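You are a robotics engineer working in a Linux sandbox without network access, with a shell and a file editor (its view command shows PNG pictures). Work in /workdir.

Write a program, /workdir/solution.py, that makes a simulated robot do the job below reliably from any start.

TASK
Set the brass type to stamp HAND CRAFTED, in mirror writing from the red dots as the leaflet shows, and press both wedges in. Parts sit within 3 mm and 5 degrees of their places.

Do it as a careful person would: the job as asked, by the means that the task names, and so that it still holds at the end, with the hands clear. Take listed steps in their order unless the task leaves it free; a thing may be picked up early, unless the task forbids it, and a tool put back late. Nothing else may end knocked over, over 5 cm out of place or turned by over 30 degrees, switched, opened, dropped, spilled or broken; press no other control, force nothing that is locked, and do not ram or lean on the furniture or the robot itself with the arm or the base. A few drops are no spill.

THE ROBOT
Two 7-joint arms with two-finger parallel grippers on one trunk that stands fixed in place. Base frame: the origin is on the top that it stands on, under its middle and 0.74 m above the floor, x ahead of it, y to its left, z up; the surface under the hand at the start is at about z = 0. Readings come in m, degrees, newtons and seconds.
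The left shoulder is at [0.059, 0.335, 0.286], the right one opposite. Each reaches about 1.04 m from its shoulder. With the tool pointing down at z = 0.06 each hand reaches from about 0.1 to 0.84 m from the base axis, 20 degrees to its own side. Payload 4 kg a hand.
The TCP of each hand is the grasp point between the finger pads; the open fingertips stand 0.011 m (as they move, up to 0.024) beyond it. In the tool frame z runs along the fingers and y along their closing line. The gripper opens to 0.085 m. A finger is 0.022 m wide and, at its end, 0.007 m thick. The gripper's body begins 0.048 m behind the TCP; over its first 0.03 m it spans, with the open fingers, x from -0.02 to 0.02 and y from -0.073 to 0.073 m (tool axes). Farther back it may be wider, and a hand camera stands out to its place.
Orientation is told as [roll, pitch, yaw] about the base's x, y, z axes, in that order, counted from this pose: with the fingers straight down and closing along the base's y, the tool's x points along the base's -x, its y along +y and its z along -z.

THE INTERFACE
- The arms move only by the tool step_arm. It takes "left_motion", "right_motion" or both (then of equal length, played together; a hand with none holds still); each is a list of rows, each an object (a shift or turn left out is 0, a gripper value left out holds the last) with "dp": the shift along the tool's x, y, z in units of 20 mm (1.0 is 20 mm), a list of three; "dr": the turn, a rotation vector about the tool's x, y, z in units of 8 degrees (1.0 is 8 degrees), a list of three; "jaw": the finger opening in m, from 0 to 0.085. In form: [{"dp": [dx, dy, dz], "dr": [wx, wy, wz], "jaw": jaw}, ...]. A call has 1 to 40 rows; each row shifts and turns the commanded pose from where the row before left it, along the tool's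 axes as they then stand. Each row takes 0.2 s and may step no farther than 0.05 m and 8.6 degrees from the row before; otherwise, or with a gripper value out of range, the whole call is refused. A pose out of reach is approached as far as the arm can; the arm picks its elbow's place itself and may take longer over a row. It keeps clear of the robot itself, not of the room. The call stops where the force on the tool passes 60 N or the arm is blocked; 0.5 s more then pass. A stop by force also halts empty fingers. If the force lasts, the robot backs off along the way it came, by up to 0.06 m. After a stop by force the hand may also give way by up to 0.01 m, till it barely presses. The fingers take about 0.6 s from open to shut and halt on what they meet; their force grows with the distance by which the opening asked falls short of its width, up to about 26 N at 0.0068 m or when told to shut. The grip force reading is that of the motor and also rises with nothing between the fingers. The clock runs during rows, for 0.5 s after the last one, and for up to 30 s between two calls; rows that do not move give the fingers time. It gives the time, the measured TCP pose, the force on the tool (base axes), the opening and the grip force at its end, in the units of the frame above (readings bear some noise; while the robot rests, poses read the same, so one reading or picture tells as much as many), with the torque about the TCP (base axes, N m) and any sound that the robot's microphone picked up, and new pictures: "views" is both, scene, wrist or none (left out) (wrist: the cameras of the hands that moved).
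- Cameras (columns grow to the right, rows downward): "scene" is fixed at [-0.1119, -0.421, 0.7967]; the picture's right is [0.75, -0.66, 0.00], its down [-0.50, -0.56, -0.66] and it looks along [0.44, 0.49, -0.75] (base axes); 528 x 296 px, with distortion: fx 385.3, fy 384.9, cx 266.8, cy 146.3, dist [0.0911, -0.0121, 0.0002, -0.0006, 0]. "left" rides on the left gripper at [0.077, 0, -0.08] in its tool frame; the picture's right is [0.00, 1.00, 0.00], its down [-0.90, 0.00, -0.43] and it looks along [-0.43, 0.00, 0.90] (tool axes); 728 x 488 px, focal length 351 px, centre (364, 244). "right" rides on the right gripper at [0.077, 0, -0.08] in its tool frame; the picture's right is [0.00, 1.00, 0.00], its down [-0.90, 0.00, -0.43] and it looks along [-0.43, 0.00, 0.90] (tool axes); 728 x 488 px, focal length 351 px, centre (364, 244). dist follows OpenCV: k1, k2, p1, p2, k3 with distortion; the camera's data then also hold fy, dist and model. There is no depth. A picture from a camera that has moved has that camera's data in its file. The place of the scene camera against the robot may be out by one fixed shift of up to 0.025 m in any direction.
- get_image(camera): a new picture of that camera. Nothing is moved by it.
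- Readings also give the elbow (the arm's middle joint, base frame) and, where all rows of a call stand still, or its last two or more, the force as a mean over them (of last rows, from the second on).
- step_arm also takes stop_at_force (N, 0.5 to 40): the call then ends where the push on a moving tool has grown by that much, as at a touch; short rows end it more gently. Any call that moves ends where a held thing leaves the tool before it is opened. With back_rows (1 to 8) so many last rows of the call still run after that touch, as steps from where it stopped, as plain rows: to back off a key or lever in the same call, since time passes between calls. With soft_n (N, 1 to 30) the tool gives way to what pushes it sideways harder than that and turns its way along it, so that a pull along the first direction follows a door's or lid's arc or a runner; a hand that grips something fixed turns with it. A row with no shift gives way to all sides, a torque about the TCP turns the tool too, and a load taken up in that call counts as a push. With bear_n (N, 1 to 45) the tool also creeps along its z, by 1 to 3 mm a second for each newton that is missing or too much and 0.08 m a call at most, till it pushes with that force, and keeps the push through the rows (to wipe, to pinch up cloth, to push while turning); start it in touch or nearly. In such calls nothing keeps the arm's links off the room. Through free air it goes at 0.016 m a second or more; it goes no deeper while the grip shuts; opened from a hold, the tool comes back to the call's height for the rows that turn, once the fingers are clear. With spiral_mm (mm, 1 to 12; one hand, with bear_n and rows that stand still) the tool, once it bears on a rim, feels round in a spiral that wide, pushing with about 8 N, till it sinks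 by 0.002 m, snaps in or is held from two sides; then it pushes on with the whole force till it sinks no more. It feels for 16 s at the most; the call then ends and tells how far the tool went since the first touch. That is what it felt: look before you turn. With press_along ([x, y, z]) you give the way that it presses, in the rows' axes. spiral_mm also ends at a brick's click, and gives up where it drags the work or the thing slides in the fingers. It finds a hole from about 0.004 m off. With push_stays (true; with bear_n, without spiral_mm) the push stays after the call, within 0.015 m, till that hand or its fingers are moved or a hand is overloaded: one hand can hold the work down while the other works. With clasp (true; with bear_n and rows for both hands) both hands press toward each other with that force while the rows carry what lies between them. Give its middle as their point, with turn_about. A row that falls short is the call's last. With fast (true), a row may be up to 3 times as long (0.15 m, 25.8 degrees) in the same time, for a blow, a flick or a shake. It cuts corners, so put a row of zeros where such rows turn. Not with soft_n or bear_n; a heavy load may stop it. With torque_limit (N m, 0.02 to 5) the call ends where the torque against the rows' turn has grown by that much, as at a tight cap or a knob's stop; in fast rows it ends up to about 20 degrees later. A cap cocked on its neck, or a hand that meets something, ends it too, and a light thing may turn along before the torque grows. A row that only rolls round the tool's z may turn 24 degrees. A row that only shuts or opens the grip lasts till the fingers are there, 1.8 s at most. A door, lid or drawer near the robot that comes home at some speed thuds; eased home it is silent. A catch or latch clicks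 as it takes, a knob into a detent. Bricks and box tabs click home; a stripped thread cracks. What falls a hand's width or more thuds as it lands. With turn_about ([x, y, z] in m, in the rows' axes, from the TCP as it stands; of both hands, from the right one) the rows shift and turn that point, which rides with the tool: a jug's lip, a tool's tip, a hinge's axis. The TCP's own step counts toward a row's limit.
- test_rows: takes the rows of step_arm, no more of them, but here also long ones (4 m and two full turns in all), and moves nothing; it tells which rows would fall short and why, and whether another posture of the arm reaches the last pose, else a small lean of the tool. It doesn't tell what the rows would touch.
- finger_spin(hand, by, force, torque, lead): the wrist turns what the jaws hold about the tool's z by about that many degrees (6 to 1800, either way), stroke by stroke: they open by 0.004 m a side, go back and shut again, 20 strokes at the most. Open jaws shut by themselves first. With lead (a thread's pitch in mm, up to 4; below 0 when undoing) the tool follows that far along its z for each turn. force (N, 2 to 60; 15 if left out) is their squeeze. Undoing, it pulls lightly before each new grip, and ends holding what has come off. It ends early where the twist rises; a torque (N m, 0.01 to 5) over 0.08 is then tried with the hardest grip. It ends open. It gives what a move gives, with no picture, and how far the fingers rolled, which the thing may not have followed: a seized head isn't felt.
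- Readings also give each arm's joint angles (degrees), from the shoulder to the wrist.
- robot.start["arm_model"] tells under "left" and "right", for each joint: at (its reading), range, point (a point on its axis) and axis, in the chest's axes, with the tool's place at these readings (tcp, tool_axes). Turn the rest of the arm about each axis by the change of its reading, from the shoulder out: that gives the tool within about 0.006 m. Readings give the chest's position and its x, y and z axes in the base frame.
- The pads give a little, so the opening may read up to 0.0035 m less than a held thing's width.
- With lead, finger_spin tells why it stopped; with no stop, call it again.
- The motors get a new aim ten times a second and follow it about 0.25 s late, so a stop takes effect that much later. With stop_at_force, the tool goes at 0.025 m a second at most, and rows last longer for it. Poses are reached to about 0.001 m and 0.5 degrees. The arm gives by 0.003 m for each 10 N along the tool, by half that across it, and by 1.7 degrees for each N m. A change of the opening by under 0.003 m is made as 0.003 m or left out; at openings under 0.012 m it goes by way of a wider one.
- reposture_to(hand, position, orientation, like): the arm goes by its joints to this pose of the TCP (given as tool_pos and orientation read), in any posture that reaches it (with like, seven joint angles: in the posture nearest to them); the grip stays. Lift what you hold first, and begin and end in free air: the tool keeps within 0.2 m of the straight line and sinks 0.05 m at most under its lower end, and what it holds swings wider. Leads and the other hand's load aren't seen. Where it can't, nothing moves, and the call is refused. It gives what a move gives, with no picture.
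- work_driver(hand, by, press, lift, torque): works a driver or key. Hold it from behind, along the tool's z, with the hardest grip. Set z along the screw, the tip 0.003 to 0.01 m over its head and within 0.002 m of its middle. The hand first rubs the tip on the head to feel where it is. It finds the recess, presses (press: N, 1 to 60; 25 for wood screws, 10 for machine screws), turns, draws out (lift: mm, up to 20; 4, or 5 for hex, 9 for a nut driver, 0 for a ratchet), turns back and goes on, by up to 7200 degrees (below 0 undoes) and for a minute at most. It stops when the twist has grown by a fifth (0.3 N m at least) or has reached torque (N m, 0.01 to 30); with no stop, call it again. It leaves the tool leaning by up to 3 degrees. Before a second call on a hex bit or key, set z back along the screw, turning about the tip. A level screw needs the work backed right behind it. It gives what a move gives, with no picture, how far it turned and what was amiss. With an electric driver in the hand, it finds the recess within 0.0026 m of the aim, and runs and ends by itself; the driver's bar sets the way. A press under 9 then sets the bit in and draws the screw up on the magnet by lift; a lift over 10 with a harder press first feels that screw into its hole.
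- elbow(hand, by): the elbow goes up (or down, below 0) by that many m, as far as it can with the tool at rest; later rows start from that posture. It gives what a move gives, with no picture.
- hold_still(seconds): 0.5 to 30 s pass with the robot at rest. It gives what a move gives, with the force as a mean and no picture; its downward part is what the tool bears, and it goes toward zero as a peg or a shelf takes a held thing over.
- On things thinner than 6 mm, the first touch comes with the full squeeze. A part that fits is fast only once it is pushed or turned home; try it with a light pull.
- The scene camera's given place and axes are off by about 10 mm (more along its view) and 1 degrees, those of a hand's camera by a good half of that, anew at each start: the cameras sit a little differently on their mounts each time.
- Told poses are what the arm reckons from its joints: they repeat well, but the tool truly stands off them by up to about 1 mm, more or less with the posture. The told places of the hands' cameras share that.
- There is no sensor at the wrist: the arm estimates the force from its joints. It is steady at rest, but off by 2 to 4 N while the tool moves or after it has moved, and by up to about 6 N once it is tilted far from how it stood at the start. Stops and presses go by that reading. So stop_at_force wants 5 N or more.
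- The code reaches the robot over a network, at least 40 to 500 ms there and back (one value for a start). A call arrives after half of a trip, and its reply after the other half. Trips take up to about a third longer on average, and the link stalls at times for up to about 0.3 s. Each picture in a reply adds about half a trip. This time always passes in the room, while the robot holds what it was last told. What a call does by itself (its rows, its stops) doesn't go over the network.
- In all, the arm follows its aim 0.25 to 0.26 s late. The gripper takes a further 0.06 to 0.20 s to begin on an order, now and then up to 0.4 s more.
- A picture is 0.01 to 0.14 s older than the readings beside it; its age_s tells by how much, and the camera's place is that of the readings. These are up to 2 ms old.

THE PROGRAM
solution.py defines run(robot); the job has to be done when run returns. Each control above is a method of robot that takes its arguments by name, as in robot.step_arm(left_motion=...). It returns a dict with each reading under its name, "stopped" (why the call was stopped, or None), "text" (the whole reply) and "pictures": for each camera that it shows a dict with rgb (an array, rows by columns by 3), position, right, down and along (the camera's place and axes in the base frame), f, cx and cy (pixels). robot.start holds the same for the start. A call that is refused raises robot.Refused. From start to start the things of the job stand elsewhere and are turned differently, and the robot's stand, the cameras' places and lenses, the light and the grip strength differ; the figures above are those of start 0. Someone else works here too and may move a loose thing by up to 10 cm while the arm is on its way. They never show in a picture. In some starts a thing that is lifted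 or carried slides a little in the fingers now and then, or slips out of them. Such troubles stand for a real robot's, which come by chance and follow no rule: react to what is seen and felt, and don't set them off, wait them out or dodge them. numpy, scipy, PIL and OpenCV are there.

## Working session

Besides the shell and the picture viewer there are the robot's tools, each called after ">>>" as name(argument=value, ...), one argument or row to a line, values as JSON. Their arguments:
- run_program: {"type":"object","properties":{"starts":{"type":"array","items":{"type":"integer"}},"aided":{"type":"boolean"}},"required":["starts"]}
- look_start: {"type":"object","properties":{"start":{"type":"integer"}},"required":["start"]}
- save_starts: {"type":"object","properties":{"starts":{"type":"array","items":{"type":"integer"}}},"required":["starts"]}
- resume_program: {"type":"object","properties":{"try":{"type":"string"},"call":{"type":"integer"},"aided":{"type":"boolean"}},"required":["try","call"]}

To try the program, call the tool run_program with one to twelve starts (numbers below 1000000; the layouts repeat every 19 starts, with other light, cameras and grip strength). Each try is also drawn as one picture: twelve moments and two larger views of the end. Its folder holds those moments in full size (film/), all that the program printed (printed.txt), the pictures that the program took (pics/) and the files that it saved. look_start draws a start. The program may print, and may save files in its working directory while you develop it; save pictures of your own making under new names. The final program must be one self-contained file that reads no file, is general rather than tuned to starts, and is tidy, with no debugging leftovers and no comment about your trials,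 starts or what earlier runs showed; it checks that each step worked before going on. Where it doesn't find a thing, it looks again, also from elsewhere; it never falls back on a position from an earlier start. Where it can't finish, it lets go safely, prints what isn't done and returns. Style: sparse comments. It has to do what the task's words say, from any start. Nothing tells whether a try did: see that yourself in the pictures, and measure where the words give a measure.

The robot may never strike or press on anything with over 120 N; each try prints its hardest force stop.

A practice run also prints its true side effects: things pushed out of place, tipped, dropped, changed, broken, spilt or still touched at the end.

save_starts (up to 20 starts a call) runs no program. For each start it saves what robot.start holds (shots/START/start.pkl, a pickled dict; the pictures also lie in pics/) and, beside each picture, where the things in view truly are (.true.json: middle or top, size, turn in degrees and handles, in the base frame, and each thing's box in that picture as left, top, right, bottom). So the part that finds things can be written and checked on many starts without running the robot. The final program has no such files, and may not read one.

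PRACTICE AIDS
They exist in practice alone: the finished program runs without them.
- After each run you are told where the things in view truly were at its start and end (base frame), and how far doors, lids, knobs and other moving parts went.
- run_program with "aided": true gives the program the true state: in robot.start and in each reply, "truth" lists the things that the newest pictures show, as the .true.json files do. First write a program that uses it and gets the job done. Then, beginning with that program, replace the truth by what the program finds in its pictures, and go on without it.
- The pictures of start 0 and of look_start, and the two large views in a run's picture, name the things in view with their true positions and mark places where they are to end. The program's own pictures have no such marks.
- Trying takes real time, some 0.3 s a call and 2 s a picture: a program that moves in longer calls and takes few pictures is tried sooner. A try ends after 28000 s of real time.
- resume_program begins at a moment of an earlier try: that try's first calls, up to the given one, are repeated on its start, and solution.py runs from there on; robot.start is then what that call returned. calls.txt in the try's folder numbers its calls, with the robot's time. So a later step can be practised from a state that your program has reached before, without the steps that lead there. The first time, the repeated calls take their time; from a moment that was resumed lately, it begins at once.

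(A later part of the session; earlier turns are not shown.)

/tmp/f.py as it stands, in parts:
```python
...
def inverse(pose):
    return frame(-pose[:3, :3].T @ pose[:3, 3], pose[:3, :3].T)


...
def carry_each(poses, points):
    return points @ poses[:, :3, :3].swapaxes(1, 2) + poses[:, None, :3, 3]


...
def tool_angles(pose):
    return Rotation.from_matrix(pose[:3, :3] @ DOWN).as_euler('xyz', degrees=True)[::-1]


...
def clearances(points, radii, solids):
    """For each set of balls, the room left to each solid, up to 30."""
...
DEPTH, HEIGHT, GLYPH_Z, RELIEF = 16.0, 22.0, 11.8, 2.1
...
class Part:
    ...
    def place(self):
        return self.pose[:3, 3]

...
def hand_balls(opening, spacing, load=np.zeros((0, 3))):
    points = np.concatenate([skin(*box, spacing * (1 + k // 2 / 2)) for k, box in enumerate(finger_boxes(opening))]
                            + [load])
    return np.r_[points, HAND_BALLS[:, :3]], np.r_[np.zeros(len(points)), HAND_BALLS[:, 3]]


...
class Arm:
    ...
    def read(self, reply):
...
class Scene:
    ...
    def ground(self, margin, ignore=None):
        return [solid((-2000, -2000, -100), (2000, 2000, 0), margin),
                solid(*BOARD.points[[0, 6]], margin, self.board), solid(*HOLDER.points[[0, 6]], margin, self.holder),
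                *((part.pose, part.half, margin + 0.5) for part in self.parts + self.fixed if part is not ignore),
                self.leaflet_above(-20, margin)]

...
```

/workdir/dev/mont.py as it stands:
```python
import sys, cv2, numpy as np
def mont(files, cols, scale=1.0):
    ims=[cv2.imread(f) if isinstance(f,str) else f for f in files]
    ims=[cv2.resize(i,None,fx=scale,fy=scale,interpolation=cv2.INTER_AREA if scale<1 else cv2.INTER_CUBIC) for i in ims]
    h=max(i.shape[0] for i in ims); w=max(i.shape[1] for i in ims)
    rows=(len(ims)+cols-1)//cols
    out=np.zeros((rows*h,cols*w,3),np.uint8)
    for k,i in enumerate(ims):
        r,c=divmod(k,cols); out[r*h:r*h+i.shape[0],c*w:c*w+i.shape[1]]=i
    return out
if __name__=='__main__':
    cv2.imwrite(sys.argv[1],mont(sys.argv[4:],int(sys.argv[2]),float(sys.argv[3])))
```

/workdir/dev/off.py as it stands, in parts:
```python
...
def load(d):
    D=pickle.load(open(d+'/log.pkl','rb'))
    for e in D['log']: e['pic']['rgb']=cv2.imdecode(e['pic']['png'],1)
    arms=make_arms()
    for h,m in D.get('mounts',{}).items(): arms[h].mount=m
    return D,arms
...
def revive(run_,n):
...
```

```bash
cd /workdir && cat dev/src/10_geom.py dev/src/20_parts.py dev/src/30_hand.py
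```

```text
"""Sets HAND CRAFTED in the type holder and locks both rows with their wedges.

Lengths are in mm and angles in degrees; poses are 4 x 4 matrices in the base frame.
"""
import collections
import copy
import functools
import itertools

import cv2
import numpy as np
from scipy.spatial.transform import Rotation

X, Y, Z = np.eye(3)


class Trouble(Exception):
    """A step did not work out."""


# ---------------------------------------------------------------- geometry

def turn(vector):
    return cv2.Rodrigues(np.radians(np.asarray(vector, float)))[0]


def turn_of(matrix):
    return np.degrees(Rotation.from_matrix(matrix[:3, :3]).as_rotvec())


def spin(angle):
    return frame(axes=turn(Z * angle))


def frame(place=(0, 0, 0), axes=np.eye(3)):
    pose = np.eye(4)
    pose[:3, :3], pose[:3, 3] = axes, place
    return pose


def inverse(pose):
    return frame(-pose[:3, :3].T @ pose[:3, 3], pose[:3, :3].T)


def carry(pose, points):
    return np.asarray(points, float) @ pose[:3, :3].T + pose[:3, 3]


def carry_each(poses, points):
    return points @ poses[:, :3, :3].swapaxes(1, 2) + poses[:, None, :3, 3]


def shifted(poses, by):
    poses = poses.copy()
    poses[..., :3, 3] += by
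    return poses


def nudged(pose, step):
    """The pose shifted by step[:3] and turned about its own origin by step[3:], in the outer axes."""
    return frame(pose[:3, 3] + step[:3], turn(step[3:]) @ pose[:3, :3])


def apart(a, b):
    return np.linalg.norm(a[:3, 3] - b[:3, 3]), np.linalg.norm(turn_of(inverse(a) @ b))


def wrap(angle):
    return (angle + 180) % 360 - 180


def heading(vector):
    return np.degrees(np.arctan2(vector[1], vector[0]))


DOWN = np.diag([-1.0, 1.0, -1.0])


def tool_pose(place, yaw, pitch=0.0, roll=0.0):
    """Positive pitch raises the camera's side of the hand."""
    return frame(place, turn(Z * yaw) @ turn(Y * pitch) @ turn(X * roll) @ DOWN)


def tool_angles(pose):
    return Rotation.from_matrix(pose[:3, :3] @ DOWN).as_euler('xyz', degrees=True)[::-1]


def corners(low, high):
    return np.array(list(itertools.product(*zip(low, high))), float)


def outline(x0, x1, y0, y1, z):
    ring = np.array([(x0, y0, z), (x1, y0, z), (x1, y1, z), (x0, y1, z)], float)
    return np.stack([ring, np.roll(ring, -1, 0)], 1)


def skin(low, high, spacing):
    """Points spread over the surface of a box."""
    lines = [np.linspace(a, b, int(np.ceil(abs(b - a) / spacing)) + 1) for a, b in zip(low, high)]
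    grid = np.stack(np.meshgrid(*lines, indexing='ij'), -1)
    outer = np.ones(grid.shape[:3], bool)
    outer[1:-1, 1:-1, 1:-1] = False
    return grid[outer]


def lattice(half_x, half_y, spacing):
    x, y = (np.arange(-int(half / spacing), int(half / spacing) + 1) * spacing for half in (half_x, half_y))
    return np.stack([*np.meshgrid(x, y), np.zeros((len(y), len(x)))], -1)


def standard(values):
    values = values - values.mean(-1, keepdims=True)
    return values / (np.linalg.norm(values, axis=-1, keepdims=True) + 1e-6)


def box_distance(points, pose, half):
    over = np.abs((points - pose[:3, 3]) @ pose[:3, :3]) - half
    return np.linalg.norm(np.maximum(over, 0), axis=-1) + np.minimum(over.max(-1), 0)


def solid(low, high, margin, axes=np.eye(4)):
    """A box to keep clear of: its pose, its half sizes and the room to leave round it."""
    return axes @ frame(np.add(low, high) / 2), np.abs(np.subtract(high, low)) / 2, margin


def clearances(points, radii, solids):
    """For each set of balls, the room left to each solid, up to 30."""
    room = np.full((len(points), len(solids)), 30.0)
    middles = points.mean(0)
    sway = np.linalg.norm(points - middles, axis=2).max(0) + radii
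    for k, (pose, half, margin) in enumerate(solids):
        near = box_distance(middles, pose, half) - sway - margin < 30
        if near.any():
            room[:, k] = np.minimum((box_distance(points[:, near], pose, half) - radii[near]).min(1) - margin, 30)
    return room


def adjust(misses, spread, noise=0.4, rounds=4, start=None, probe=1e-3):
    """Robust least squares about zero; spread is how far each unknown is expected to be off."""
    spread = np.asarray(spread, float)
    x, free = np.zeros(len(spread)) if start is None else start.copy(), np.flatnonzero(spread)
    for _ in range(rounds):
        miss = misses(x)
        slopes = np.stack([(misses(x + probe * np.eye(len(x))[i]) - miss) / probe for i in free], 1)
        scale = max(noise, 1.5 * np.median(np.abs(miss)))
        weighted = slopes.T / (scale ** 2 + miss ** 2)
        prior = spread[free] ** -2.0
        x[free] -= np.linalg.solve(weighted @ slopes + np.diag(prior), weighted @ miss + prior * x[free])
    return x

# ---------------------------------------------------------------- the parts

class Prism:
    """A convex profile in the x-z plane, drawn out along y."""

    def __init__(self, profile, depth):
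        ring, n = np.array(profile, float), len(profile)
        self.points = np.array([(x, y, z) for y in (-depth / 2, depth / 2) for x, z in ring])
        run = np.roll(ring, -1, 0) - ring
        self.normals = np.array([(dz, 0, -dx) / np.hypot(dx, dz) for dx, dz in run] + [-Y, Y])
        self.anchors = self.points[list(range(n)) + [0, n]]
        links = [(i, n + i, (i - 1) % n, i) for i in range(n)]
        links += [(k * n + i, k * n + (i + 1) % n, i, n + k) for k in (0, 1) for i in range(n)]
        self.edges, self.sides = self.points[np.array(links)[:, :2]], np.array(links)[:, 2:]
        self.half = np.abs(self.points).max(0)

    def facing(self, eye):
        return ((eye - self.anchors) * self.normals).sum(1) > 0

    def seen_edges(self, eye):
        return self.edges[self.facing(eye)[self.sides].any(1)]


def slab(width, depth, bottom, top):
    return Prism([(-width / 2, bottom), (width / 2, bottom), (width / 2, top), (-width / 2, top)], depth)


# The frames of board and holder lie in their tops, with x toward the red dots.
BOARD_TOP = 12.0
BOARD = slab(762.0, 280.5, -BOARD_TOP, 0)
BOARD_RIM = outline(*np.outer(BOARD.half[:2], (-1, 1)).ravel(), 0)
BOARD_RIM = np.concatenate([np.stack([ends[:-1], ends[1:]], 1) for ends in np.linspace(*BOARD_RIM.swapaxes(0, 1), 9, axis=1)])
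HOLDER_TOP = BOARD_TOP + 20.0
HOLDER = slab(129.0, 89.8, BOARD_TOP - HOLDER_TOP, 0)
SLOT_LENGTH, SLOT_WIDTH, SLOT_DEPTH = 105.5, 16.7, 9.0
ROW_Y = (22.15, -22.15)
DOTS = np.array([(59.0, y, 0) for y in ROW_Y])
RIMS = np.concatenate([outline(-SLOT_LENGTH / 2, SLOT_LENGTH / 2, y - SLOT_WIDTH / 2, y + SLOT_WIDTH / 2, 0)
                       for y in ROW_Y])

# The type faces as seen from above, in tenths of a mm; * is the diamond.
ROWS = ('*HAND*', 'CRAFTED')
GLYPHS = {
    '*': ['0 51 -51 0 0 -51 51 0'],
    'A': ['-15 60 -58 -60 -32 -60 -22 -30 22 -30 32 -60 58 -60 15 60', '0 36 16 -9 -16 -9'],
    'B': ['53 60 -13 60 -39 50 -47 28 -33 4 -53 -18 -48 -45 -19 -60 53 -60',
          '27 -9 27 -39 -17 -39 -27 -24 -12 -9', '27 39 27 12 -10 12 -21 25 -10 39'],
    'C': ['-24 57 -46 42 -54 26 -31 19 -15 38 13 37 28 17 28 -17 14 -38 -17 -37 -33 -17 -55 -27 -32 -54 0 -60 '
          '40 -45 55 -4 51 28 40 45 20 58'],
    'D': ['53 60 0 60 -35 48 -53 10 -44 -37 -11 -60 53 -60', '27 39 27 -39 -6 -38 -25 -19 -27 14 -10 37'],
    'E': ['49 60 -45 60 -45 39 22 39 22 11 -40 11 -40 -9 22 -9 22 -39 -49 -39 -49 -60 49 -60'],
    'F': ['44 60 -44 60 -44 39 17 39 17 5 -42 5 -42 -16 17 -16 17 -60 44 -60'],
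    'H': ['52 60 25 60 25 12 -25 12 -25 60 -52 60 -52 -60 -25 -60 -25 -10 25 -10 25 -60 52 -60'],
    'N': ['-51 60 -51 -60 -20 -60 27 22 27 -60 51 -60 51 60 20 60 -27 -22 -27 60'],
    'O': ['0 60 -42 45 -59 0 -42 -45 0 -60 42 -45 59 0 42 45', '0 39 24 28 32 0 24 -28 0 -39 -24 -28 -32 0 -24 28'],
    'P': ['50 60 -16 60 -38 51 -50 24 -42 -3 -18 -18 23 -18 23 -60 50 -60', '23 39 23 4 -13 4 -23 22 -11 39'],
    'R': ['55 60 -14 60 -41 49 -50 22 -42 0 -25 -12 -56 -60 -27 -60 0 -15 28 -15 28 -60 55 -60',
          '28 39 28 7 -15 7 -24 23 -12 39'],
    'T': ['-52 60 -52 39 -13 39 -13 -60 13 -60 13 39 52 39 52 60'],
}
WIDTHS = {'*': 19.3, 'A': 14.3, 'B': 13.2, 'C': 13.7, 'D': 13.3, 'E': 12.4, 'F': 11.8, 'H': 12.9, 'N': 12.9,
          'O': 14.4, 'P': 12.5, 'R': 13.7, 'T': 12.9}
DEPTH, HEIGHT, GLYPH_Z, RELIEF = 16.0, 22.0, 11.8, 2.1
WEDGE, BRASS = 'wedge', 'brass'
SPARES = set(GLYPHS) - set(''.join(ROWS))
SYMMETRIC = ('*', 'H', 'N', 'O', WEDGE)
BODIES = {letter: slab(width, DEPTH, -HEIGHT / 2, GLYPH_Z - RELIEF) for letter, width in WIDTHS.items()}
BODIES[WEDGE] = Prism([(-3.5, -10.5), (3.5, -10.5), (6, -3.5), (6, 10.5), (-6, 10.5), (-6, -3.5)], DEPTH)
LUMP = slab(26.0, 26.0, -8, 8)
UPRIGHT, ON_SIDE, ON_FRONT, INVERTED = np.eye(3), turn(Y * 90), turn(X * 90), turn(X * 180)


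class Part:
    """A type block or a wedge. Its x runs along the row and its z toward its top."""

    def __init__(self, kind, body, pose, fit=0.0, detail=0.0):
        self.kind, self.body, self.pose = kind, body, pose
        self.fit, self.detail = fit, detail

    @property
    def name(self):
        return {WEDGE: 'wedge', BRASS: 'block', '*': 'diamond'}.get(self.kind, 'letter ' + self.kind)

    @property
    def half(self):
        return self.body.half

    @property
    def place(self):
        return self.pose[:3, 3]

    @property
    def upright(self):
        return self.pose[2, 2] > 0.9

    def worth(self):
        return self.detail + 5 * (self.kind in GLYPHS)

    def hull(self):
        return carry(self.pose, corners(-self.half, self.half))


@functools.lru_cache(None)
def glyph_image(letter):
    image = np.zeros((201, 201), np.uint8)
    cv2.fillPoly(image, [np.array(ring.split(), np.int32).reshape(-1, 2) + 100 for ring in GLYPHS[letter]], 1)
    return cv2.GaussianBlur(image.astype(np.float32), (0, 0), 6)


def glyph_at(letter, points):
    spots = np.round(points[..., :2] * 10).astype(int) + 100
    return glyph_image(letter)[spots[..., 1], spots[..., 0]]


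def stencil(letter, yaw):
    points = DISC @ turn(Z * yaw)
    on_face = (np.abs(points[:, :2]) < (WIDTHS[letter] / 2 - 0.7, DEPTH / 2 - 1)).all(1)
    values = np.zeros(len(DISC))
    values[on_face] = standard(glyph_at(letter, points[on_face]))
    return values, on_face


DISC = lattice(9, 9, 1).reshape(-1, 3)
DISC = DISC[np.linalg.norm(DISC, axis=1) < 9.5]
POSED = [(letter, yaw) for letter in GLYPHS for yaw in range(0, 180 if letter in SYMMETRIC else 360, 10)]
STENCILS, FACES = np.array([stencil(*posed) for posed in POSED], np.float32).transpose(1, 2, 0)
# ---------------------------------------------------------------- the hand and the arm

PAD_HALF = 11.0
WRIST = np.array([0, 0, -309.5])
CAMERA_MOUNT = frame((77, 0, -80), turn(Y * -25.5) @ turn(Z * 90))
HAND_BALLS = np.array([(0, 0, z, 40) for z in (-85, -110, -140, -180, -220, -260)]
                      + [(50, y, -172, 28) for y in (-22, 22)] + [(80, 0, -88, 30), (50, 0, -110, 22)], float)
ARM_RADII = np.array([50] * 3 + [52] * 2 + [48] * 3 + [45] * 2, float)


def finger_reach(opening):
    return np.sqrt(57.5 ** 2 - (opening / 2 - 5.5) ** 2) - 33.2


def finger_boxes(opening):
    tip, inner = finger_reach(opening), opening / 2
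    steps = ((PAD_HALF, 7.5, 0, 38), (9, 13, 15, 38), (19, 16, 37, 75), (12, 35, 43, 75))
    return [((-wide, side * inner, tip - back), (wide, side * (inner + thick), tip - front))
            for wide, thick, front, back in steps for side in (-1, 1)]


def hand_balls(opening, spacing, load=np.zeros((0, 3))):
    points = np.concatenate([skin(*box, spacing * (1 + k // 2 / 2)) for k, box in enumerate(finger_boxes(opening))]
                            + [load])
    return np.r_[points, HAND_BALLS[:, :3]], np.r_[np.zeros(len(points)), HAND_BALLS[:, 3]]


def line(start, goal, stride=30.0):
    step = np.r_[goal[:3, 3] - start[:3, 3], turn_of(goal @ inverse(start))]
    count = int(max(np.linalg.norm(step[:3]) / stride, np.linalg.norm(step[3:]) / 6)) + 1
    return [nudged(start, step * (k + 1) / count) for k in range(count)]


class Arm:
    def __init__(self, robot, side):
        self.robot, self.side = robot, side
        start = robot.start
        model = start['arm_model'][side]
        chest = frame(np.array(start['chest position']) * 1000, np.array(start['chest axes']).T)
        self.zero, self.limits = np.array(model['at']), np.array(model['range'])
        self.pivots = carry(chest, np.array(model['point']) * 1000)
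        self.axes = np.array(model['axis']) @ chest[:3, :3].T
        self.rest = chest @ frame(np.array(model['tcp']) * 1000, np.array(model['tool_axes']).T)
        self.base = self.pivots[0] * (1, 1, 0)
        self.sign = 1 if self.base[1] > 0 else -1
        self.mount, self.load, self.snapped = CAMERA_MOUNT, np.zeros((0, 3)), False
        self.read(start)
        self.aim = self.pose

    def read(self, reply):
        roll, pitch, yaw = reply[self.side + '_orientation']
        self.pose = tool_pose(np.array(reply[self.side + '_tool_pos']) * 1000, yaw, pitch, roll)
        self.joints = np.array(reply[self.side + '_joint angles'])
        self.opening = reply[self.side + '_opening'] * 1000
        self.force = np.array(reply[self.side + '_wrist_force'])
        self.stopped = reply['stopped']
        self.snapped |= 'snap' in str(reply.get('heard'))

    def forward(self, joints):
        """Tool poses, joint places and joint axes for many sets of joint angles."""
        turns = Rotation.from_rotvec((np.radians(joints - self.zero)[..., None] * self.axes).reshape(-1, 3))
        turns = turns.as_matrix().reshape(-1, 7, 3, 3)
        chain = np.tile(np.eye(4), (len(turns), 1, 1))
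        pivots, axes = np.zeros((2, len(turns), 7, 3))
        for k in range(7):
            pivots[:, k] = chain[:, :3, :3] @ self.pivots[k] + chain[:, :3, 3]
            axes[:, k] = chain[:, :3, :3] @ self.axes[k]
            chain[:, :3, :3] = chain[:, :3, :3] @ turns[:, k]
            chain[:, :3, 3] = pivots[:, k] - chain[:, :3, :3] @ self.pivots[k]
        return chain @ self.rest, pivots, axes

    def links(self, joints):
        """Tool poses and the middles of the balls that stand for the arm."""
        poses, pivots, axes = self.forward(joints)
        shoulder, elbow, wrist = (pivots[:, k] for k in (1, 3, 5))
        return poses, np.stack([shoulder + (elbow - shoulder) * share for share in (0.35, 0.55, 0.75)]
                               + [elbow + axes[:, 3] * side for side in (-25, 25)]
                               + [elbow + (wrist - elbow) * share for share in (0.25, 0.5, 0.75)]
                               + [wrist + axes[:, 5] * side for side in (-15, 15)], 1)

    def solve(self, goals, joints):
        """Joint angles that reach the goals, with the third joint as given, and whether they are of use."""
        joints, free = joints.copy(), [0, 1, 3, 4, 5, 6]
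        for _ in range(16):
            poses, pivots, axes = self.forward(joints)
            wrists = carry_each(poses, WRIST[None])
            miss = np.c_[(carry_each(goals, WRIST[None]) - wrists)[:, 0] / 300,
                         Rotation.from_matrix(goals[:, :3, :3] @ poses[:, :3, :3].swapaxes(1, 2)).as_rotvec()]
            slopes = np.concatenate([np.cross(axes, wrists - pivots) / 300, axes], 2)[:, free]
            step = np.linalg.solve(slopes @ slopes.swapaxes(1, 2) + 1e-4 * np.eye(6), slopes @ miss[..., None])
            joints[:, free] += np.clip(np.degrees(step[..., 0]), -30, 30)
        joints = wrap(joints)
        inside = (joints > self.limits[:, 0] + 4) & (joints < self.limits[:, 1] - 4)
        return joints, (np.linalg.norm(miss, axis=1) < 0.003) & inside.all(1) & (np.abs(joints[:, 5]) > 10)

    def bend_to(self, places, joints):
        """The postures next to these that put the tool at the height of these places, and as near them as can be."""
        weights = np.array([0.15, 0.15, 1])
        for _ in range(8):
            poses, pivots, axes = self.forward(joints)
            slopes = np.cross(axes, poses[:, None, :3, 3] - pivots) * weights
            misses = (places - poses[:, :3, 3]) * weights
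            pull = np.linalg.solve(slopes.swapaxes(1, 2) @ slopes + 4000 * np.eye(3), misses[..., None])
            joints = np.clip(joints + np.degrees(slopes @ pull)[..., 0], *(self.limits + (7, -7)).T)
        return joints

    def seeds(self, goals):
        """First guesses for each goal, with the elbow swung both ways and the wrist bent both ways."""
        guesses = []
        for goal in goals:
            bearing = heading(carry(goal, WRIST) - self.base)
            roll = 180 + self.sign * (bearing - tool_angles(goal)[0])
            guesses.append([(0.75 * swing - self.sign * bearing, 25, swing, 110, 0, bend, wrap(roll))
                            for swing in (0, 25, -25, 50, -50) for bend in (50, -30)])
        return np.array(guesses)

    def play(self, path, jaw=None, settle=1, **options):
        steps = [inverse(a) @ b for a, b in zip([self.aim] + path, path)]
        rows = [{'dp': (step[:3, 3] / 20).tolist(), 'dr': (turn_of(step) / 8).tolist()} for step in steps]
        rows += [{} for _ in range(settle)]
        if jaw is not None:
            rows[0]['jaw'] = float(jaw) / 1000
        reply = self.robot.step_arm(**{self.side + '_motion': rows}, **options)
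        self.read(reply)
        self.aim = self.pose if self.stopped else (path or [self.aim])[-1]
        return reply

    def slide(self, goal, stride=30.0, **options):
        self.play(line(self.aim, goal, stride), **options)

    def lift(self, height, **options):
        self.slide(shifted(self.aim, Z * height), **options)

    def jaws(self, opening):
        self.play([], jaw=opening)

    def repose(self, pose, joints):
        yaw, pitch, roll = tool_angles(pose)
        self.read(self.robot.reposture_to(hand=self.side, position=(pose[:3, 3] / 1000).tolist(),
                                          orientation=[roll, pitch, yaw], like=joints.tolist()))
        self.aim = self.pose if self.stopped else pose

    def look(self, opening=None):
        if opening and abs(opening - self.opening) > 5:
            self.jaws(opening)
        return View(self.play([], views='wrist')['pictures'][self.side], self)
```

```bash
cd /workdir && cat dev/rec.py dev/res.py dev/off.py dev/build.py; cat dev/ed.py; cat dev/tr.sh
```

```text
import pickle,time
LOG=[]; TRUTH=[]; REC=[None]
class Recorder:
    def __init__(s,robot): s.r=robot; s.start=robot.start; s.Refused=robot.Refused; s.n=0; s.last=robot.start; REC[0]=s
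    def __getattr__(s,name):
        def call(**kw):
            try: r=getattr(s.r,name)(**kw)
            except s.Refused as e:
                with open('trace.txt','a') as f: print('REFUSED',name,{k:(np.round(v,3).tolist() if isinstance(v,list) and 'motion' not in k else v) for k,v in kw.items()},e,file=f)
                note('REFUSED',e); raise
            s.last=r; s.n+=1; h=kw.get('hand') or ('left' if 'left_motion' in kw else 'right')
            held=''
            if r.get('truth'):
                y,p,ro=r[h+'_orientation'][::-1]; T=tool_pose(np.array(r[h+'_tool_pos'])*1000,y,p,ro)
                for t in r['truth']:
                    c=carry(inverse(T),np.array(t['centre'])*1000)
                    if np.linalg.norm(c-(0,0,25))<22 and r[h+'_opening']<.021: held='| %s %s t%d'%(t['name'][:8],c.round(),t['tilt'])
                TRUTH.append((s.n,r['truth']))
            with open('trace.txt','a') as f: print(s.n,r['time'],name[:4],h[0],np.array(r[h+'_tool_pos'])*1000,np.array(r[h+'_orientation']).round().astype(int),'q',np.array(r[h+'_joint angles']).round().astype(int),'o %.1f'%(r[h+'_opening']*1000),'F',np.array(r[h+'_wrist_force']).round().astype(int),held,(r['stopped'] or '')[:90],r.get('heard',''),file=f)
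            if r['stopped'] and 'as much as was asked' not in r['stopped']: note('STOP',r['stopped'][:150])
            if r.get('heard','snap')!='snap': note('HEARD',r['heard'])
            for c,pic in r.get('pictures',{}).items():
                if c!='scene':
                    pic=dict(pic); pic['png']=cv2.imencode('.png',pic.pop('rgb'))[1]
                    LOG.append(dict(n=s.n,hand=c,read={k:v for k,v in r.items() if k not in('pictures','text','truth')},pic=pic,truth=r.get('truth')))
            return r
        return call
def save(job): pickle.dump(dict(log=LOG,truth=TRUTH,mounts={a.side:a.mount for a in job.arms},holder=job.scene.holder),open('log.pkl','wb'))
np.set_printoptions(suppress=True,linewidth=200,precision=1,legacy='1.25')
def note(*a):
    with open('dbg.txt','a') as f: print(REC[0].n,*a,file=f)
def plain(p): return dict(kind=p.kind,body=([k for k,b in BODIES.items() if b is p.body]+[None])[0],pose=p.pose,fit=p.fit,detail=p.detail)
def unplain(d): return Part(d['kind'],BODIES.get(d["body"],LUMP),d['pose'],d['fit'],d['detail'])
STATES={}
def checkpoint(job):
    s=job.scene
    STATES[job.robot.n]=dict(mounts={a.side:a.mount for a in job.arms},aims={a.side:a.aim for a in job.arms},whites={a.side:w for a,w in s.whites.items()},parts=[plain(p) for p in s.parts],
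        scene=dict(room=s.room,leaflet=s.leaflet,leaflet_half=s.leaflet_half,holder=s.holder,board=s.board,filled=list(s.filled),lead=s.lead,holder_lost=s.holder_lost),job=dict(unsure=job.unsure,ready=job.ready,lost=job.lost,locked=job.locked,doubt=job.doubt),
        homes=[plain(p) for p in job.homes],at_risk=[job.homes.index(p) for p in job.at_risk],
        held=job.held and (job.held[0].side,plain(job.held[1])),last={k:v for k,v in job.robot.last.items() if k not in('pictures','text','truth')},start={k:job.robot.start[k] for k in('arm_model','chest position','chest axes')})
    pickle.dump(STATES,open('states.pkl','wb'))
    note('---- t',job.robot.last['time'],s.filled,job.locked,'cpu %.0f'%time.process_time())
def restore(robot,folder,n):
    d=pickle.load(open('/workdir/runs/%s/states.pkl'%folder,'rb'))[n]; robot=Recorder(robot); robot.last=robot.start=dict(d['last'],**d['start']); robot.n=n; job=Job(robot); s=job.scene
    s.centre_on(d['scene']['holder']); s.__dict__.update(d['scene']); job.__dict__.update(d['job']); s.parts=[unplain(p) for p in d['parts']]
    job.homes=[unplain(p) for p in d.get('homes',[p for p in d['parts'] if p['kind'] in SPARES])]; job.at_risk=[job.homes[k] for k in d.get('at_risk',[])]
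    for a in job.arms:
        a.mount,a.aim=d['mounts'][a.side],d['aims'][a.side]
        if a.side in d['whites']: s.whites[a]=d['whites'][a.side]
        if d['held'] and d['held'][0]==a.side: job.held=a,unplain(d['held'][1]); a.load=job.held[1].hull()
    return job
def run(robot):
    job=restore(robot,*RESUME) if RESUME else Job(Recorder(robot))
    if AFTER: AFTER(job)
    try:
        reason=job.work(); job.finish(); print((job.undone(),reason) if job.undone() else 'Both rows are set and wedged.')
    finally: save(job)
RESUME=AFTER=None
RESUME=('022_start52',377)
def AFTER(job):
    job.scene.stand_leaflet(163.6,-35,1.4,235.5)
    for kind in 'PO':
        p=[p for p in job.scene.parts if p.kind==kind][0]
        m=job.choose([tool_pose(np.r_[p.place[:2]+(24,0),31+finger_reach(0)],a) for a in (0,180)],0,0,50)
        job.go(m); m.arm.jaws(0); m.arm.slide(m.pose); m.arm.slide(shifted(m.pose,-X*30),15); m.arm.lift(50)
    job.lost=True; job.scene.lead=p.place
# offline helpers
import sys,pickle,glob,time,types,json
sys.path.insert(0,'/workdir/dev')
from build import source
from mont import mont
exec(compile(source(),'sol','exec'))
exec(open('/workdir/dev/rec.py').read())
def note(*a): pass
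def checkpoint(job): pass
np.set_printoptions(suppress=True,linewidth=220,precision=2)
class FakeRobot:
    class Refused(Exception): pass
    def __init__(s,n=0): s.start=pickle.load(open(f'/workdir/shots/{n%19}/start.pkl','rb'))
def make_arms(n=0):
    r=FakeRobot(n); return {h:Arm(r,h) for h in('left','right')}
def view_of(e,arms):
    a=arms[e['hand']]; a.read(e['read']); return View(e['pic'],a)
def big(view,k=3,gain=None):
    im=view.rgb[...,::-1]; g=gain or 200/np.percentile(im,90)
    return cv2.resize(np.clip(im*g,0,255).astype(np.uint8),None,fx=k,fy=k,interpolation=cv2.INTER_CUBIC)
def draw(im,view,segs,k=3,col=(0,255,0)):
    for a,b in view.project(segs): cv2.line(im,tuple(((a+.5)*k*16-8).astype(int).tolist()),tuple(((b+.5)*k*16-8).astype(int).tolist()),col,1,cv2.LINE_AA,4)
def load(d):
    D=pickle.load(open(d+'/log.pkl','rb'))
    for e in D['log']: e['pic']['rgb']=cv2.imdecode(e['pic']['png'],1)
    arms=make_arms()
    for h,m in D.get('mounts',{}).items(): arms[h].mount=m
    return D,arms
def last_run(): return sorted(glob.glob('/workdir/runs/*'))[-1]
def revive(run_,n):
    D,arms=load('runs/'+run_); S=pickle.load(open('runs/%s/states.pkl'%run_,'rb')); k0=sorted(S)[1]
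    job=restore(FakeRobot(0),run_,max(k for k in S if k<=n)); arms={a.side:a for a in job.arms}
    if 'leaflet' not in S[k0]['scene']:
        keep={a:dict(a.__dict__) for a in job.arms}
        views=[view_of(e,arms) for e in D['log'] if e['n']<=k0]; job.scene.fit_leaflet([v for v in views if 235<v.eye[2]<275])
        for a in job.arms: a.__dict__.update(keep[a])
    return D,job,arms
import sys,glob,re
def source(debug=True):
    s='\n\n'.join(open(f).read().strip('\n')+'\n' for f in sorted(glob.glob('/workdir/dev/src/*.py')))
    return s if debug else re.sub(r'(?m)^ *(note|checkpoint)\(.*\n','',s)
if __name__=='__main__':
    s=source(len(sys.argv)>1)
    for f in sys.argv[1:]: s+='\n\n'+open(f).read()
    open('/workdir/solution.py','w').write(s.rstrip('\n')+'\n')
def sub(f,*pairs):
    s=open('/workdir/dev/src/'+f).read()
    for a,b in zip(pairs[::2],pairs[1::2]):
        assert s.count(a)==1,(f,a,s.count(a)); s=s.replace(a,b)
    open('/workdir/dev/src/'+f,'w').write(s)
def between(f,a,b,new):
    s=open('/workdir/dev/src/'+f).read(); i=s.index(a); j=s.index(b,i) if b else len(s)
    open('/workdir/dev/src/'+f,'w').write(s[:i]+new+s[j:])
for d in runs/$1_start*; do echo == $d; grep -E "TROUBLE|STOP|HEARD|REFUSED|MOVED" $d/dbg.txt | grep -v "STOP.*held thing" | cut -c1-130 | head -${2:-14}; done
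```

```bash
cd /workdir && cat dev/src/40_view.py dev/src/45_finder.py; tail -40 runs/025_start52/dbg.txt
```

```text
# ---------------------------------------------------------------- pictures

class View:
    """A picture of a hand camera with the pose that it was taken from."""

    def __init__(self, picture, arm):
        self.arm, self.tool, self.opening = arm, arm.pose, arm.opening
        self.focal, self.centre = picture['f'], np.array([picture['cx'], picture['cy']]) - 0.5
        self.rgb = cv2.GaussianBlur(np.asarray(picture['rgb'], np.float32), (0, 0), 0.6)
        self.grey, self.root = cv2.cvtColor(self.rgb, cv2.COLOR_RGB2GRAY), np.sqrt(self.rgb + 4)
        self.size = np.array(self.rgb.shape[1::-1])
        self.mount(arm.mount)

    def mount(self, mount):
        self.camera = self.tool @ mount
        self.eye, self.to_camera = self.camera[:3, 3], inverse(self.camera)
        self.fingers = self.hidden = self.cover([carry(self.tool, corners(*box)) for box in finger_boxes(self.opening)], 2)

    def balance(self, white):
        red, green, blue = (self.rgb * white.mean() / white).transpose(2, 0, 1)
        self.warmth, redness = (red - blue) / (red + blue + 10), (red - green) / (red + green + 10)
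        self.woodiness, self.green = redness - 0.43 * self.warmth, np.float32(redness < -0.06)

    def project(self, points):
        seen = carry(self.to_camera, points)
        return seen[..., :2] / np.maximum(seen[..., 2:], 5) * self.focal + self.centre

    def on_level(self, pixels, z, axes=np.eye(4)):
        """Where the rays of these pixels come down to this height, all told in these axes."""
        camera, flat = inverse(axes) @ self.camera, (np.asarray(pixels, float) - self.centre) / self.focal
        rays = np.concatenate([flat, np.ones_like(flat[..., :1])], -1) @ camera[:3, :3].T
        return camera[:3, 3] + rays * (z - camera[2, 3]) / np.minimum(rays[..., 2:], -0.05)

    def scale(self, point):
        return self.focal / max(carry(self.to_camera, point)[2], 5)

    def slant(self, point):
        """Tangent of the angle from the vertical at which a point is seen."""
        if carry(self.to_camera, point)[2] < 20:
            return np.inf
        return np.linalg.norm((self.eye - point)[:2]) / max(self.eye[2] - point[2], 1)

    def gap(self, a, b):
        return np.linalg.norm(self.on_level(self.project(a), b[2]) - b)

    def sample(self, image, pixels):
        grid = np.asarray(pixels, np.float32).reshape(-1, pixels.shape[-2], 2)
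        values = cv2.remap(image, grid, None, cv2.INTER_LINEAR, borderMode=cv2.BORDER_REPLICATE)
        return values.reshape(pixels.shape[:-1] + image.shape[2:])

    def cover(self, bodies, margin):
        """Mask of the pixels that these convex bodies take up."""
        mask = np.zeros(self.rgb.shape[:2], np.uint8)
        for points in bodies:
            fill_hull(mask, self.project(points), 1)
        return cv2.dilate(mask, np.ones((2 * margin + 1,) * 2, np.uint8)) > 0

    def shows(self, pixels):
        spots = np.round(pixels).astype(int)
        inside = ((spots >= 1) & (spots < self.size - 1)).all(-1)
        spots = np.clip(spots, 0, self.size - 1)
        return inside & ~self.hidden[spots[..., 1], spots[..., 0]]

    def trace(self, pose, edges, reach, spacing=11, rising=False):
        """Looks for the picture's edges beside the model's: model points, their pixels, normals, tries."""
        ends = self.project(carry(pose, edges))
        runs = ends[:, 1] - ends[:, 0]
        lengths = np.linalg.norm(runs, axis=1)
        counts = np.where(lengths > 7, np.clip(np.round(lengths / spacing), 1, 20), 0).astype(int)
        owner = np.repeat(np.arange(len(edges)), counts)
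        parts = ((np.arange(len(owner)) - (np.cumsum(counts) - counts)[owner] + 0.5) / counts[owner])[:, None]
        points = edges[owner, 0] * (1 - parts) + edges[owner, 1] * parts
        along = runs[owner] / lengths[owner, None]
        normals = along[:, ::-1] * (-1, 1)
        middles = self.project(carry(pose, points))
        offsets = np.arange(-reach - 2, reach + 2.1, 0.5)
        grid = (middles[:, None, None] + offsets[:, None, None] * normals[:, None, None]
                + np.linspace(-0.3, 0.3, 5)[:, None] * spacing * along[:, None, None])
        keep = self.shows(grid[:, np.abs(offsets) <= 1.5]).all((1, 2))
        if not keep.any():
            return points[keep], middles[keep], normals[keep], 0
        points, middles, normals, grid = points[keep], middles[keep], normals[keep], grid[keep]
        profile = self.sample(self.root, grid).mean(2)
        change = profile[:, 2:] - profile[:, :-2]
        slope = np.maximum(change.sum(2), 0) / np.sqrt(3) if rising else np.linalg.norm(change, axis=2)
        offsets = offsets[1:-1]
        peak = (slope[:, 1:-1] >= slope[:, 2:]) & (slope[:, 1:-1] >= slope[:, :-2])
        best = 1 + (slope[:, 1:-1] * peak * np.exp(-0.5 * (offsets[1:-1] / reach) ** 2)).argmax(1)
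        before, top, after = (slope[np.arange(len(best)), best + k] for k in (-1, 0, 1))
        found = (top > 0.2) & (top >= before) & (top >= after)
        offset = offsets[best] + 0.25 * (after - before) / np.maximum(2 * top - before - after, 1e-6)
        return points[found], (middles + offset[:, None] * normals)[found], normals[found], len(found)


def fill_hull(mask, pixels, value):
    hull = cv2.convexHull(np.round(np.clip(pixels, -3000, 3000) * 8).astype(np.int32))
    cv2.fillConvexPoly(mask, hull, value, shift=3)


def fit_edges(tracer, pose, spread, reaches, axes=np.eye(4)):
    """Moves a pose until the model's edges lie on the pictures'. Returns it and the share that do."""
    start, back = inverse(axes) @ pose, axes
    step = np.zeros(6)
    for reach in reaches:
        marks = tracer(back @ nudged(start, step), reach)
        tries = sum(mark[-1] for mark in marks)
        if sum(len(mark[1]) for mark in marks) < 5:
            return pose, 0.0

        def misses(x):
            trial = back @ nudged(start, x)
            return np.concatenate([((view.project(carry(trial, points)) - pixels) * normals).sum(1)
                                   for view, points, pixels, normals, _ in marks])

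        step = adjust(misses, spread, start=step)
    return back @ nudged(start, step), np.sum(np.exp(-misses(step) ** 2)) / tries


def holder_tracer(view):
    def tracer(pose, reach):
        marks = [(view, *view.trace(pose, RIMS, reach, rising=True))]
        if reach <= 3 or marks[0][-1] < 20:
            marks.append((view, *view.trace(pose, HOLDER.seen_edges(carry(inverse(pose), view.eye)), reach)))
        return marks
    return tracer


def red_dots(view):
    red, green, blue = view.rgb.transpose(2, 0, 1)
    mask = (red > 1.55 * green + 5) & (red > 1.55 * blue + 5)
    count, _, stats, middles = cv2.connectedComponentsWithStats(mask.astype(np.uint8))
    dots = []
    for area, middle in zip(stats[1:, cv2.CC_STAT_AREA], middles[1:]):
        place = view.on_level(middle, HOLDER_TOP)
        if 4 < area / view.scale(place) ** 2 < 50:
            dots.append(place)
    return dots


def find_holder(view, contents=()):
    """The holder's pose from its two dots and its slots, or None."""
    best, best_share = None, 0.6
    for a, b in itertools.permutations(red_dots(view), 2):
        if abs(np.linalg.norm(a - b) / (ROW_Y[0] - ROW_Y[1]) - 1) < 0.15:
            axes = turn(Z * (heading(a - b) - 90))
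            pose = frame((a + b) / 2 - axes @ DOTS.mean(0), axes)
            view.hidden = view.fingers | view.cover([carry(pose, hull) for hull in contents], 5)
            pose, share = fit_edges(holder_tracer(view), pose, (5, 5, 6, 1, 1, 3), (7, 5, 3, 2))
            view.hidden = view.fingers
            if (share > best_share and view.shows(view.project(carry(pose, RIMS.mean(1)))).mean() > 0.6
                    and max(map(view.gap, carry(pose, DOTS), (a, b))) < 2.5):
                best, best_share = pose, share
    return best


def calibrate(sightings, holder):
    """The camera's true mount and the holder's pose, from the holder as seen from several sides."""
    marks = HOLDER.points[HOLDER.points[:, 2] == 0] * 0.7

    def misses(x):
        mount, true = nudged(CAMERA_MOUNT, x[:6]), carry(nudged(holder, x[6:]), marks)
        return np.ravel([carry(tool @ mount @ seen, marks) - true for tool, seen in sightings])

    x = adjust(misses, (8, 8, 12, 1, 1, 1, 20, 20, 0, 0, 0, 5), rounds=8)
    return nudged(CAMERA_MOUNT, x[:6]), nudged(holder, x[6:]), np.abs(misses(x)).mean()

# ---------------------------------------------------------------- finding parts

def match_glyph(view, letter, pose, spread=(2, 2, 0, 0, 0, 30), axes=np.eye(4)):
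    """Moves a block until its glyph lies on the picture's. Returns the pose and how alike they are."""
    face = lattice(WIDTHS[letter] / 2, DEPTH / 2, 0.5).reshape(-1, 3) + Z * GLYPH_Z
    rays = face - carry(inverse(pose), view.eye)
    behind = face - rays * RELIEF / np.minimum(rays[:, 2:], -1)
    face = face[(np.abs(behind[:, :2]) < BODIES[letter].half[:2] - 0.7).all(1) | (glyph_at(letter, face) > 0.7)]
    shown = view.shows(view.project(carry(pose, face)))
    if shown.mean() < 0.85:
        return pose, 0.0
    face, start = face[shown], inverse(axes) @ pose
    wanted = standard(glyph_at(letter, face))

    def misses(x):
        seen = view.sample(view.grey, view.project(carry(axes @ nudged(start, x), face)))
        return 10 * (standard(seen) - wanted)

    step = adjust(misses, spread, noise=1.0, rounds=6, probe=0.25)
    return axes @ nudged(start, step), 1 - np.sum(misses(step) ** 2) / 200


def body_tracer(views, body):
    def tracer(pose, reach):
        return [(view, *view.trace(pose, body.seen_edges(carry(inverse(pose), view.eye)), reach, 4))
                for view in views]
    return tracer


def square_up(view, part):
    """Diamond and O look alike from several sides, so their blocks' outlines have to tell."""
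    turns = (0, 90) if part.kind == '*' else range(0, 180, 20)
    fits = [fit_edges(body_tracer([view], part.body), part.pose @ frame(axes=turn(Z * angle)),
                      (0.4, 0.4, 0, 0, 0, 6), (3, 2)) for angle in turns]
    part.pose = max(fits, key=lambda fit: fit[1])[0]


def read_glyphs(view, pixels, level):
    """The upright blocks whose faces lie among these pixels."""
    spots = view.on_level(pixels, level + HEIGHT / 2 + GLYPH_Z)
    low, high = spots.min(0), spots.max(0)
    grid = lattice(*((high - low)[:2] / 2 + 11), 1) + (low + high) / 2
    patch = view.sample(view.grey, view.project(grid))
    region = np.zeros(patch.shape, np.uint8)
    fill_hull(region, (spots - grid[0, 0])[:, :2], 1)
    cells = np.argwhere(cv2.erode(region, np.ones((3, 3), np.uint8)))[:, ::-1]
    around = cells[:, None] + DISC[:, :2].astype(int)
    seen = patch[around[..., 1], around[..., 0]]
    alike = seen @ STENCILS / np.sqrt(np.maximum(seen ** 2 @ FACES - (seen @ FACES) ** 2 / FACES.sum(0), 1e4))
    found = []
    while len(cells) and alike.max() > 0.6:
        near = np.linalg.norm(cells - cells[alike.max(1).argmax()], axis=1)
        local = np.where(near[:, None] < 3.5, alike, 0)
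        best, tried, fits = local.max(0), [], []
        for k in np.argsort(-best):
            if len(tried) == 5 or best[k] < best.max() - 0.15:
                break
            (letter, yaw), cell = POSED[k], cells[local[:, k].argmax()]
            if not any(letter == other and abs(wrap(yaw - angle)) < 35 for other, angle in tried):
                tried.append(POSED[k])
                pose = frame(grid[cell[1], cell[0]] - Z * GLYPH_Z, turn(Z * yaw))
                fits.append((letter, *match_glyph(view, letter, pose)))
        letter, pose, fit = max(fits, key=lambda trial: trial[2])
        if fit > 0.91:
            found.append(Part(letter, BODIES[letter], pose, fit, view.scale(pose[:3, 3])))
            if letter in '*O':
                square_up(view, found[-1])
        keep = near > (10 if fit > 0.91 else 4)
        cells, alike = cells[keep], alike[keep]
    return found


COMPASS = np.stack([np.cos(np.arange(32) * np.pi / 16), np.sin(np.arange(32) * np.pi / 16)], 1)
SHAPES = {WEDGE: [(BODIES[WEDGE], rest) for rest in (ON_SIDE, ON_FRONT, UPRIGHT, INVERTED)],
          BRASS: [(BODIES[letter], rest) for letter in 'EC*' for rest in (ON_SIDE, ON_FRONT, INVERTED)]}


def resting(body, axes, place, level):
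    return frame(np.r_[place[:2], level + np.abs(axes[2]) @ body.half], axes)


def match_outline(view, pixels, others, level, kind):
    """The wedge or fallen block that best fills these pixels, and by how much it misses."""
    reach = pixels @ COMPASS.T
    beyond = pixels[reach.argmax(0)] + 3 * COMPASS
    whole = view.shows(beyond) & (view.sample(others, beyond) < 0.1)
    middle = view.on_level(pixels.mean(0), level + 8)
    if whole.mean() < 0.6:
        return Part(kind, LUMP, resting(LUMP, UPRIGHT, middle, level)), np.inf
    ways, reach = COMPASS[whole], reach.max(0)[whole]
    solver, trials = np.linalg.pinv(ways), []
    for (body, rest), yaw in itertools.product(SHAPES[kind], range(0, 180, 10)):
        pose = resting(body, turn(Z * yaw) @ rest, middle, level)
        miss = reach - (view.project(carry(pose, body.points)) @ ways.T).max(0)
        shift = solver @ miss
        miss = (miss - ways @ shift) / view.scale(middle)
        place = view.on_level(view.project(pose[:3, 3]) + shift, pose[2, 3])
        trials.append((miss.std() + 0.4 * abs(miss.mean()), body, frame(place, pose[:3, :3])))
    miss, body, pose = min(trials, key=lambda trial: trial[0])
    return Part(kind, body, pose, 0, view.scale(middle) * whole.mean() * (miss < 1.3)), miss


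def side_faces(view, part, things):
    """The upright faces in view: their normals and their contrast, which only the type face has."""
    eye = carry(inverse(part.pose), view.eye)
    for axis, sign in itertools.product(np.flatnonzero(np.abs(part.pose[2, :3]) < 0.5), (-1, 1)):
        normal = np.eye(3)[axis] * sign
        if normal @ eye > 0.33 * np.linalg.norm(eye):
            spots = np.roll(lattice(*np.roll(part.half, -1 - axis)[:2] - 2.9, 1).reshape(-1, 3), axis + 1, 1)
            places = carry(part.pose, spots + normal * part.half)
            rays = places[:, None] + (view.eye - places)[:, None] * np.linspace(0.005, 0.25, 25)[:, None]
            free = view.shows(view.project(places)) & (clearances(rays, np.zeros(25), things).min(1) > 1.5)
            if free.mean() > 0.55:
                grey = view.sample(view.grey, view.project(places[free]))
                plane = np.c_[spots[free], np.ones(len(grey))]
                even = plane @ np.linalg.lstsq(plane, grey, rcond=None)[0]
                yield part.pose[:3, :3] @ normal, np.abs(grey - even).mean() / grey.mean()


def study(views, part, level, things):
    """How a wedge or a fallen block lies, from its edges and faces in these pictures. Returns it and its rival."""
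    flat = heading(part.pose[:3, np.abs(part.pose[2, :3]).argmin()])
    starts = [Part(part.kind, body, resting(body, turn(Z * (flat + 90 * quarter)) @ rest, part.place, level))
              for (body, rest), quarter in itertools.product(SHAPES[part.kind], range(4))]
    poses, fits = np.zeros((len(views), len(starts), 4, 4)), np.zeros((len(views), len(starts)))
    for i, view in enumerate(views):
        for k, start in enumerate(starts):
            pose = frame(view.on_level(view.project(part.place), start.place[2]), start.pose[:3, :3])
            poses[i, k], fits[i, k] = fit_edges(body_tracer([view], start.body), pose, (2, 2, 0, 0, 0, 12), (6, 4, 2))
        k = fits[i].argmax()
        for normal, contrast in side_faces(view, Part(part.kind, starts[k].body, poses[i, k]), things):
            if part.kind == BRASS and not 0.08 < contrast < 0.13:
                fits[i] -= 0.5 * len(views) * ((poses[i, :, :3, 2] @ normal > 0.7) != (contrast > 0.1))
    trials = [Part(part.kind, start.body, frame(poses[:, k, :3, 3].mean(0), poses[fits[:, k].argmax(), k, :3, :3]),
                   fits[:, k].mean(), part.detail) for k, start in enumerate(starts)]
    trials.sort(key=lambda trial: -trial.fit)
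    return trials[0], next(trial for trial in trials if trial.pose[:3, 2] @ trials[0].pose[:3, 2] < 0.7)


def blobs(mask):
    mask = cv2.morphologyEx(mask.astype(np.uint8), cv2.MORPH_OPEN, np.ones((3, 3), np.uint8))
    count, labels = cv2.connectedComponents(mask)
    return [np.argwhere(labels == label)[:, ::-1] for label in range(1, count)]


def marked(view, pixels):
    mask = np.zeros(view.grey.shape, np.float32)
    mask[pixels[:, 1], pixels[:, 0]] = 1
    return mask
621 inspected P ('P', array([ 299.8, -145.2,   23. ]), array([0., 0., 1.]), 0.99)
626 TROUBLE the place for the letter P cannot be reached
626 ---- t 1053.2 [7, 8] 2 cpu 28
635 holder seen False False
635 inspected P ('P', array([280.8,  15.3,  23. ]), array([0., 0., 1.]), 0.99)
640 TROUBLE the place for the letter P cannot be reached
640 ---- t 1074.4 [7, 8] 2 cpu 30
649 holder seen [1.3 0.4] False
652 holder seen False False
652 inspected P ('P', array([280. ,  14.8,  23. ]), array([0., 0., 1.]), 0.99)
657 TROUBLE the place for the letter P cannot be reached
657 ---- t 1101.1 [7, 8] 2 cpu 32
668 holder seen False False
668 inspected P ('P', array([360. , 134.9,  23. ]), array([0., 0., 1.]), 0.99)
673 TROUBLE the place for the letter P cannot be reached
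673 ---- t 1122.8 [7, 8] 2 cpu 33
682 holder seen False False
682 inspected P ('P', array([360.4, 154.7,  23. ]), array([0., 0., 1.]), 0.99)
687 TROUBLE the place for the letter P cannot be reached
687 ---- t 1143.0 [7, 8] 2 cpu 34
696 holder seen False False
696 inspected P ('P', array([400.8, 214.4,  23. ]), array([0., 0., 1.]), 0.99)
701 TROUBLE the place for the letter P cannot be reached
701 ---- t 1162.4 [7, 8] 2 cpu 36
710 holder seen False False
713 holder seen False False
713 inspected P ('P', array([380.3, 134.3,  23. ]), array([0., 0., 1.]), 0.98)
718 TROUBLE the place for the letter P cannot be reached
718 ---- t 1189.2 [7, 8] 2 cpu 37
727 holder seen False False
727 inspected P ('P', array([440.8, 134.7,  23. ]), array([0., 0., 1.]), 0.99)
732 TROUBLE the place for the letter P cannot be reached
732 ---- t 1209.2 [7, 8] 2 cpu 39
741 holder seen False False
741 inspected P ('P', array([400.1, 155.1,  23. ]), array([0., 0., 1.]), 0.99)
746 TROUBLE the place for the letter P cannot be reached
746 ---- t 1228.2 [7, 8] 2 cpu 40
755 holder seen False False
755 inspected P ('P', array([460.3, 114.8,  23. ]), array([0., 0., 1.]), 0.98)
760 TROUBLE the place for the letter P cannot be reached
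```

```bash
cd /workdir && cat > dev/t30.py <<'E'
exec(open('/workdir/dev/off.py').read())
S=pickle.load(open('runs/025_start52/states.pkl','rb'))
print(sorted(S))
for n in sorted(S):
    if S[n]['held']:
        D,job,arms=revive('025_start52',n)
        print(n,[(p.kind,p.place.round(),p.pose[:3,2].round(1)) for p in job.scene.parts])
        print('homes',[(p.kind,p.place.round(),p.pose[:3,:3].round(1).tolist()) for p in job.homes])
        arm,part=job.held
        print(arm.side,part.kind,part.pose.round(1))
        home=[h for h in job.homes if h.kind==part.kind][0]
        pose=home.pose@inverse(part.pose)
        print(pose.round(1),tool_angles(pose))
        points,radii=hand_balls(DEPTH+7,4)
        print(clearances(carry_each(pose[None],points),radii,job.scene.ground(1.5)))
        break
E
python3 dev/t30.py
```

```text
[387, 405, 423, 430, 451, 463, 480, 494, 508, 522, 539, 553, 567, 581, 598, 612, 626, 640, 657, 673, 687, 701, 718, 732, 746]
463 [('B', array([340., 283.,  23.]), array([0., 0., 1.])), ('O', array([ 401., -145.,   23.]), array([0., 0., 1.]))]
homes [('P', array([ 340., -156.,   23.]), [[0.0, 1.0, 0.0], [-1.0, 0.0, 0.0], [0.0, 0.0, 1.0]]), ('O', array([ 340., -109.,   23.]), [[0.0, -1.0, 0.0], [1.0, 0.0, 0.0], [0.0, 0.0, 1.0]]), ('B', array([340., 283.,  23.]), [[-0.0, 1.0, 0.0], [-1.0, -0.0, 0.0], [0.0, 0.0, 1.0]])]
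left P [[ 1.  -0.   0.   6.2]
 [-0.  -1.   0.   0. ]
 [ 0.   0.  -1.  26.2]
 [ 0.   0.   0.   1. ]]
[[   0.    -1.     0.   340.1]
 [  -1.    -0.     0.  -149.6]
 [   0.     0.    -1.    49.2]
 [   0.     0.     0.     1. ]] [90.26  0.    0.  ]
[[23.76 11.76 30.   30.   24.7  30.   30.   30.   30.   30.   30.   30.   30.   30.   30.   30.   30.   30.   30.   30.   30.  ]]
```

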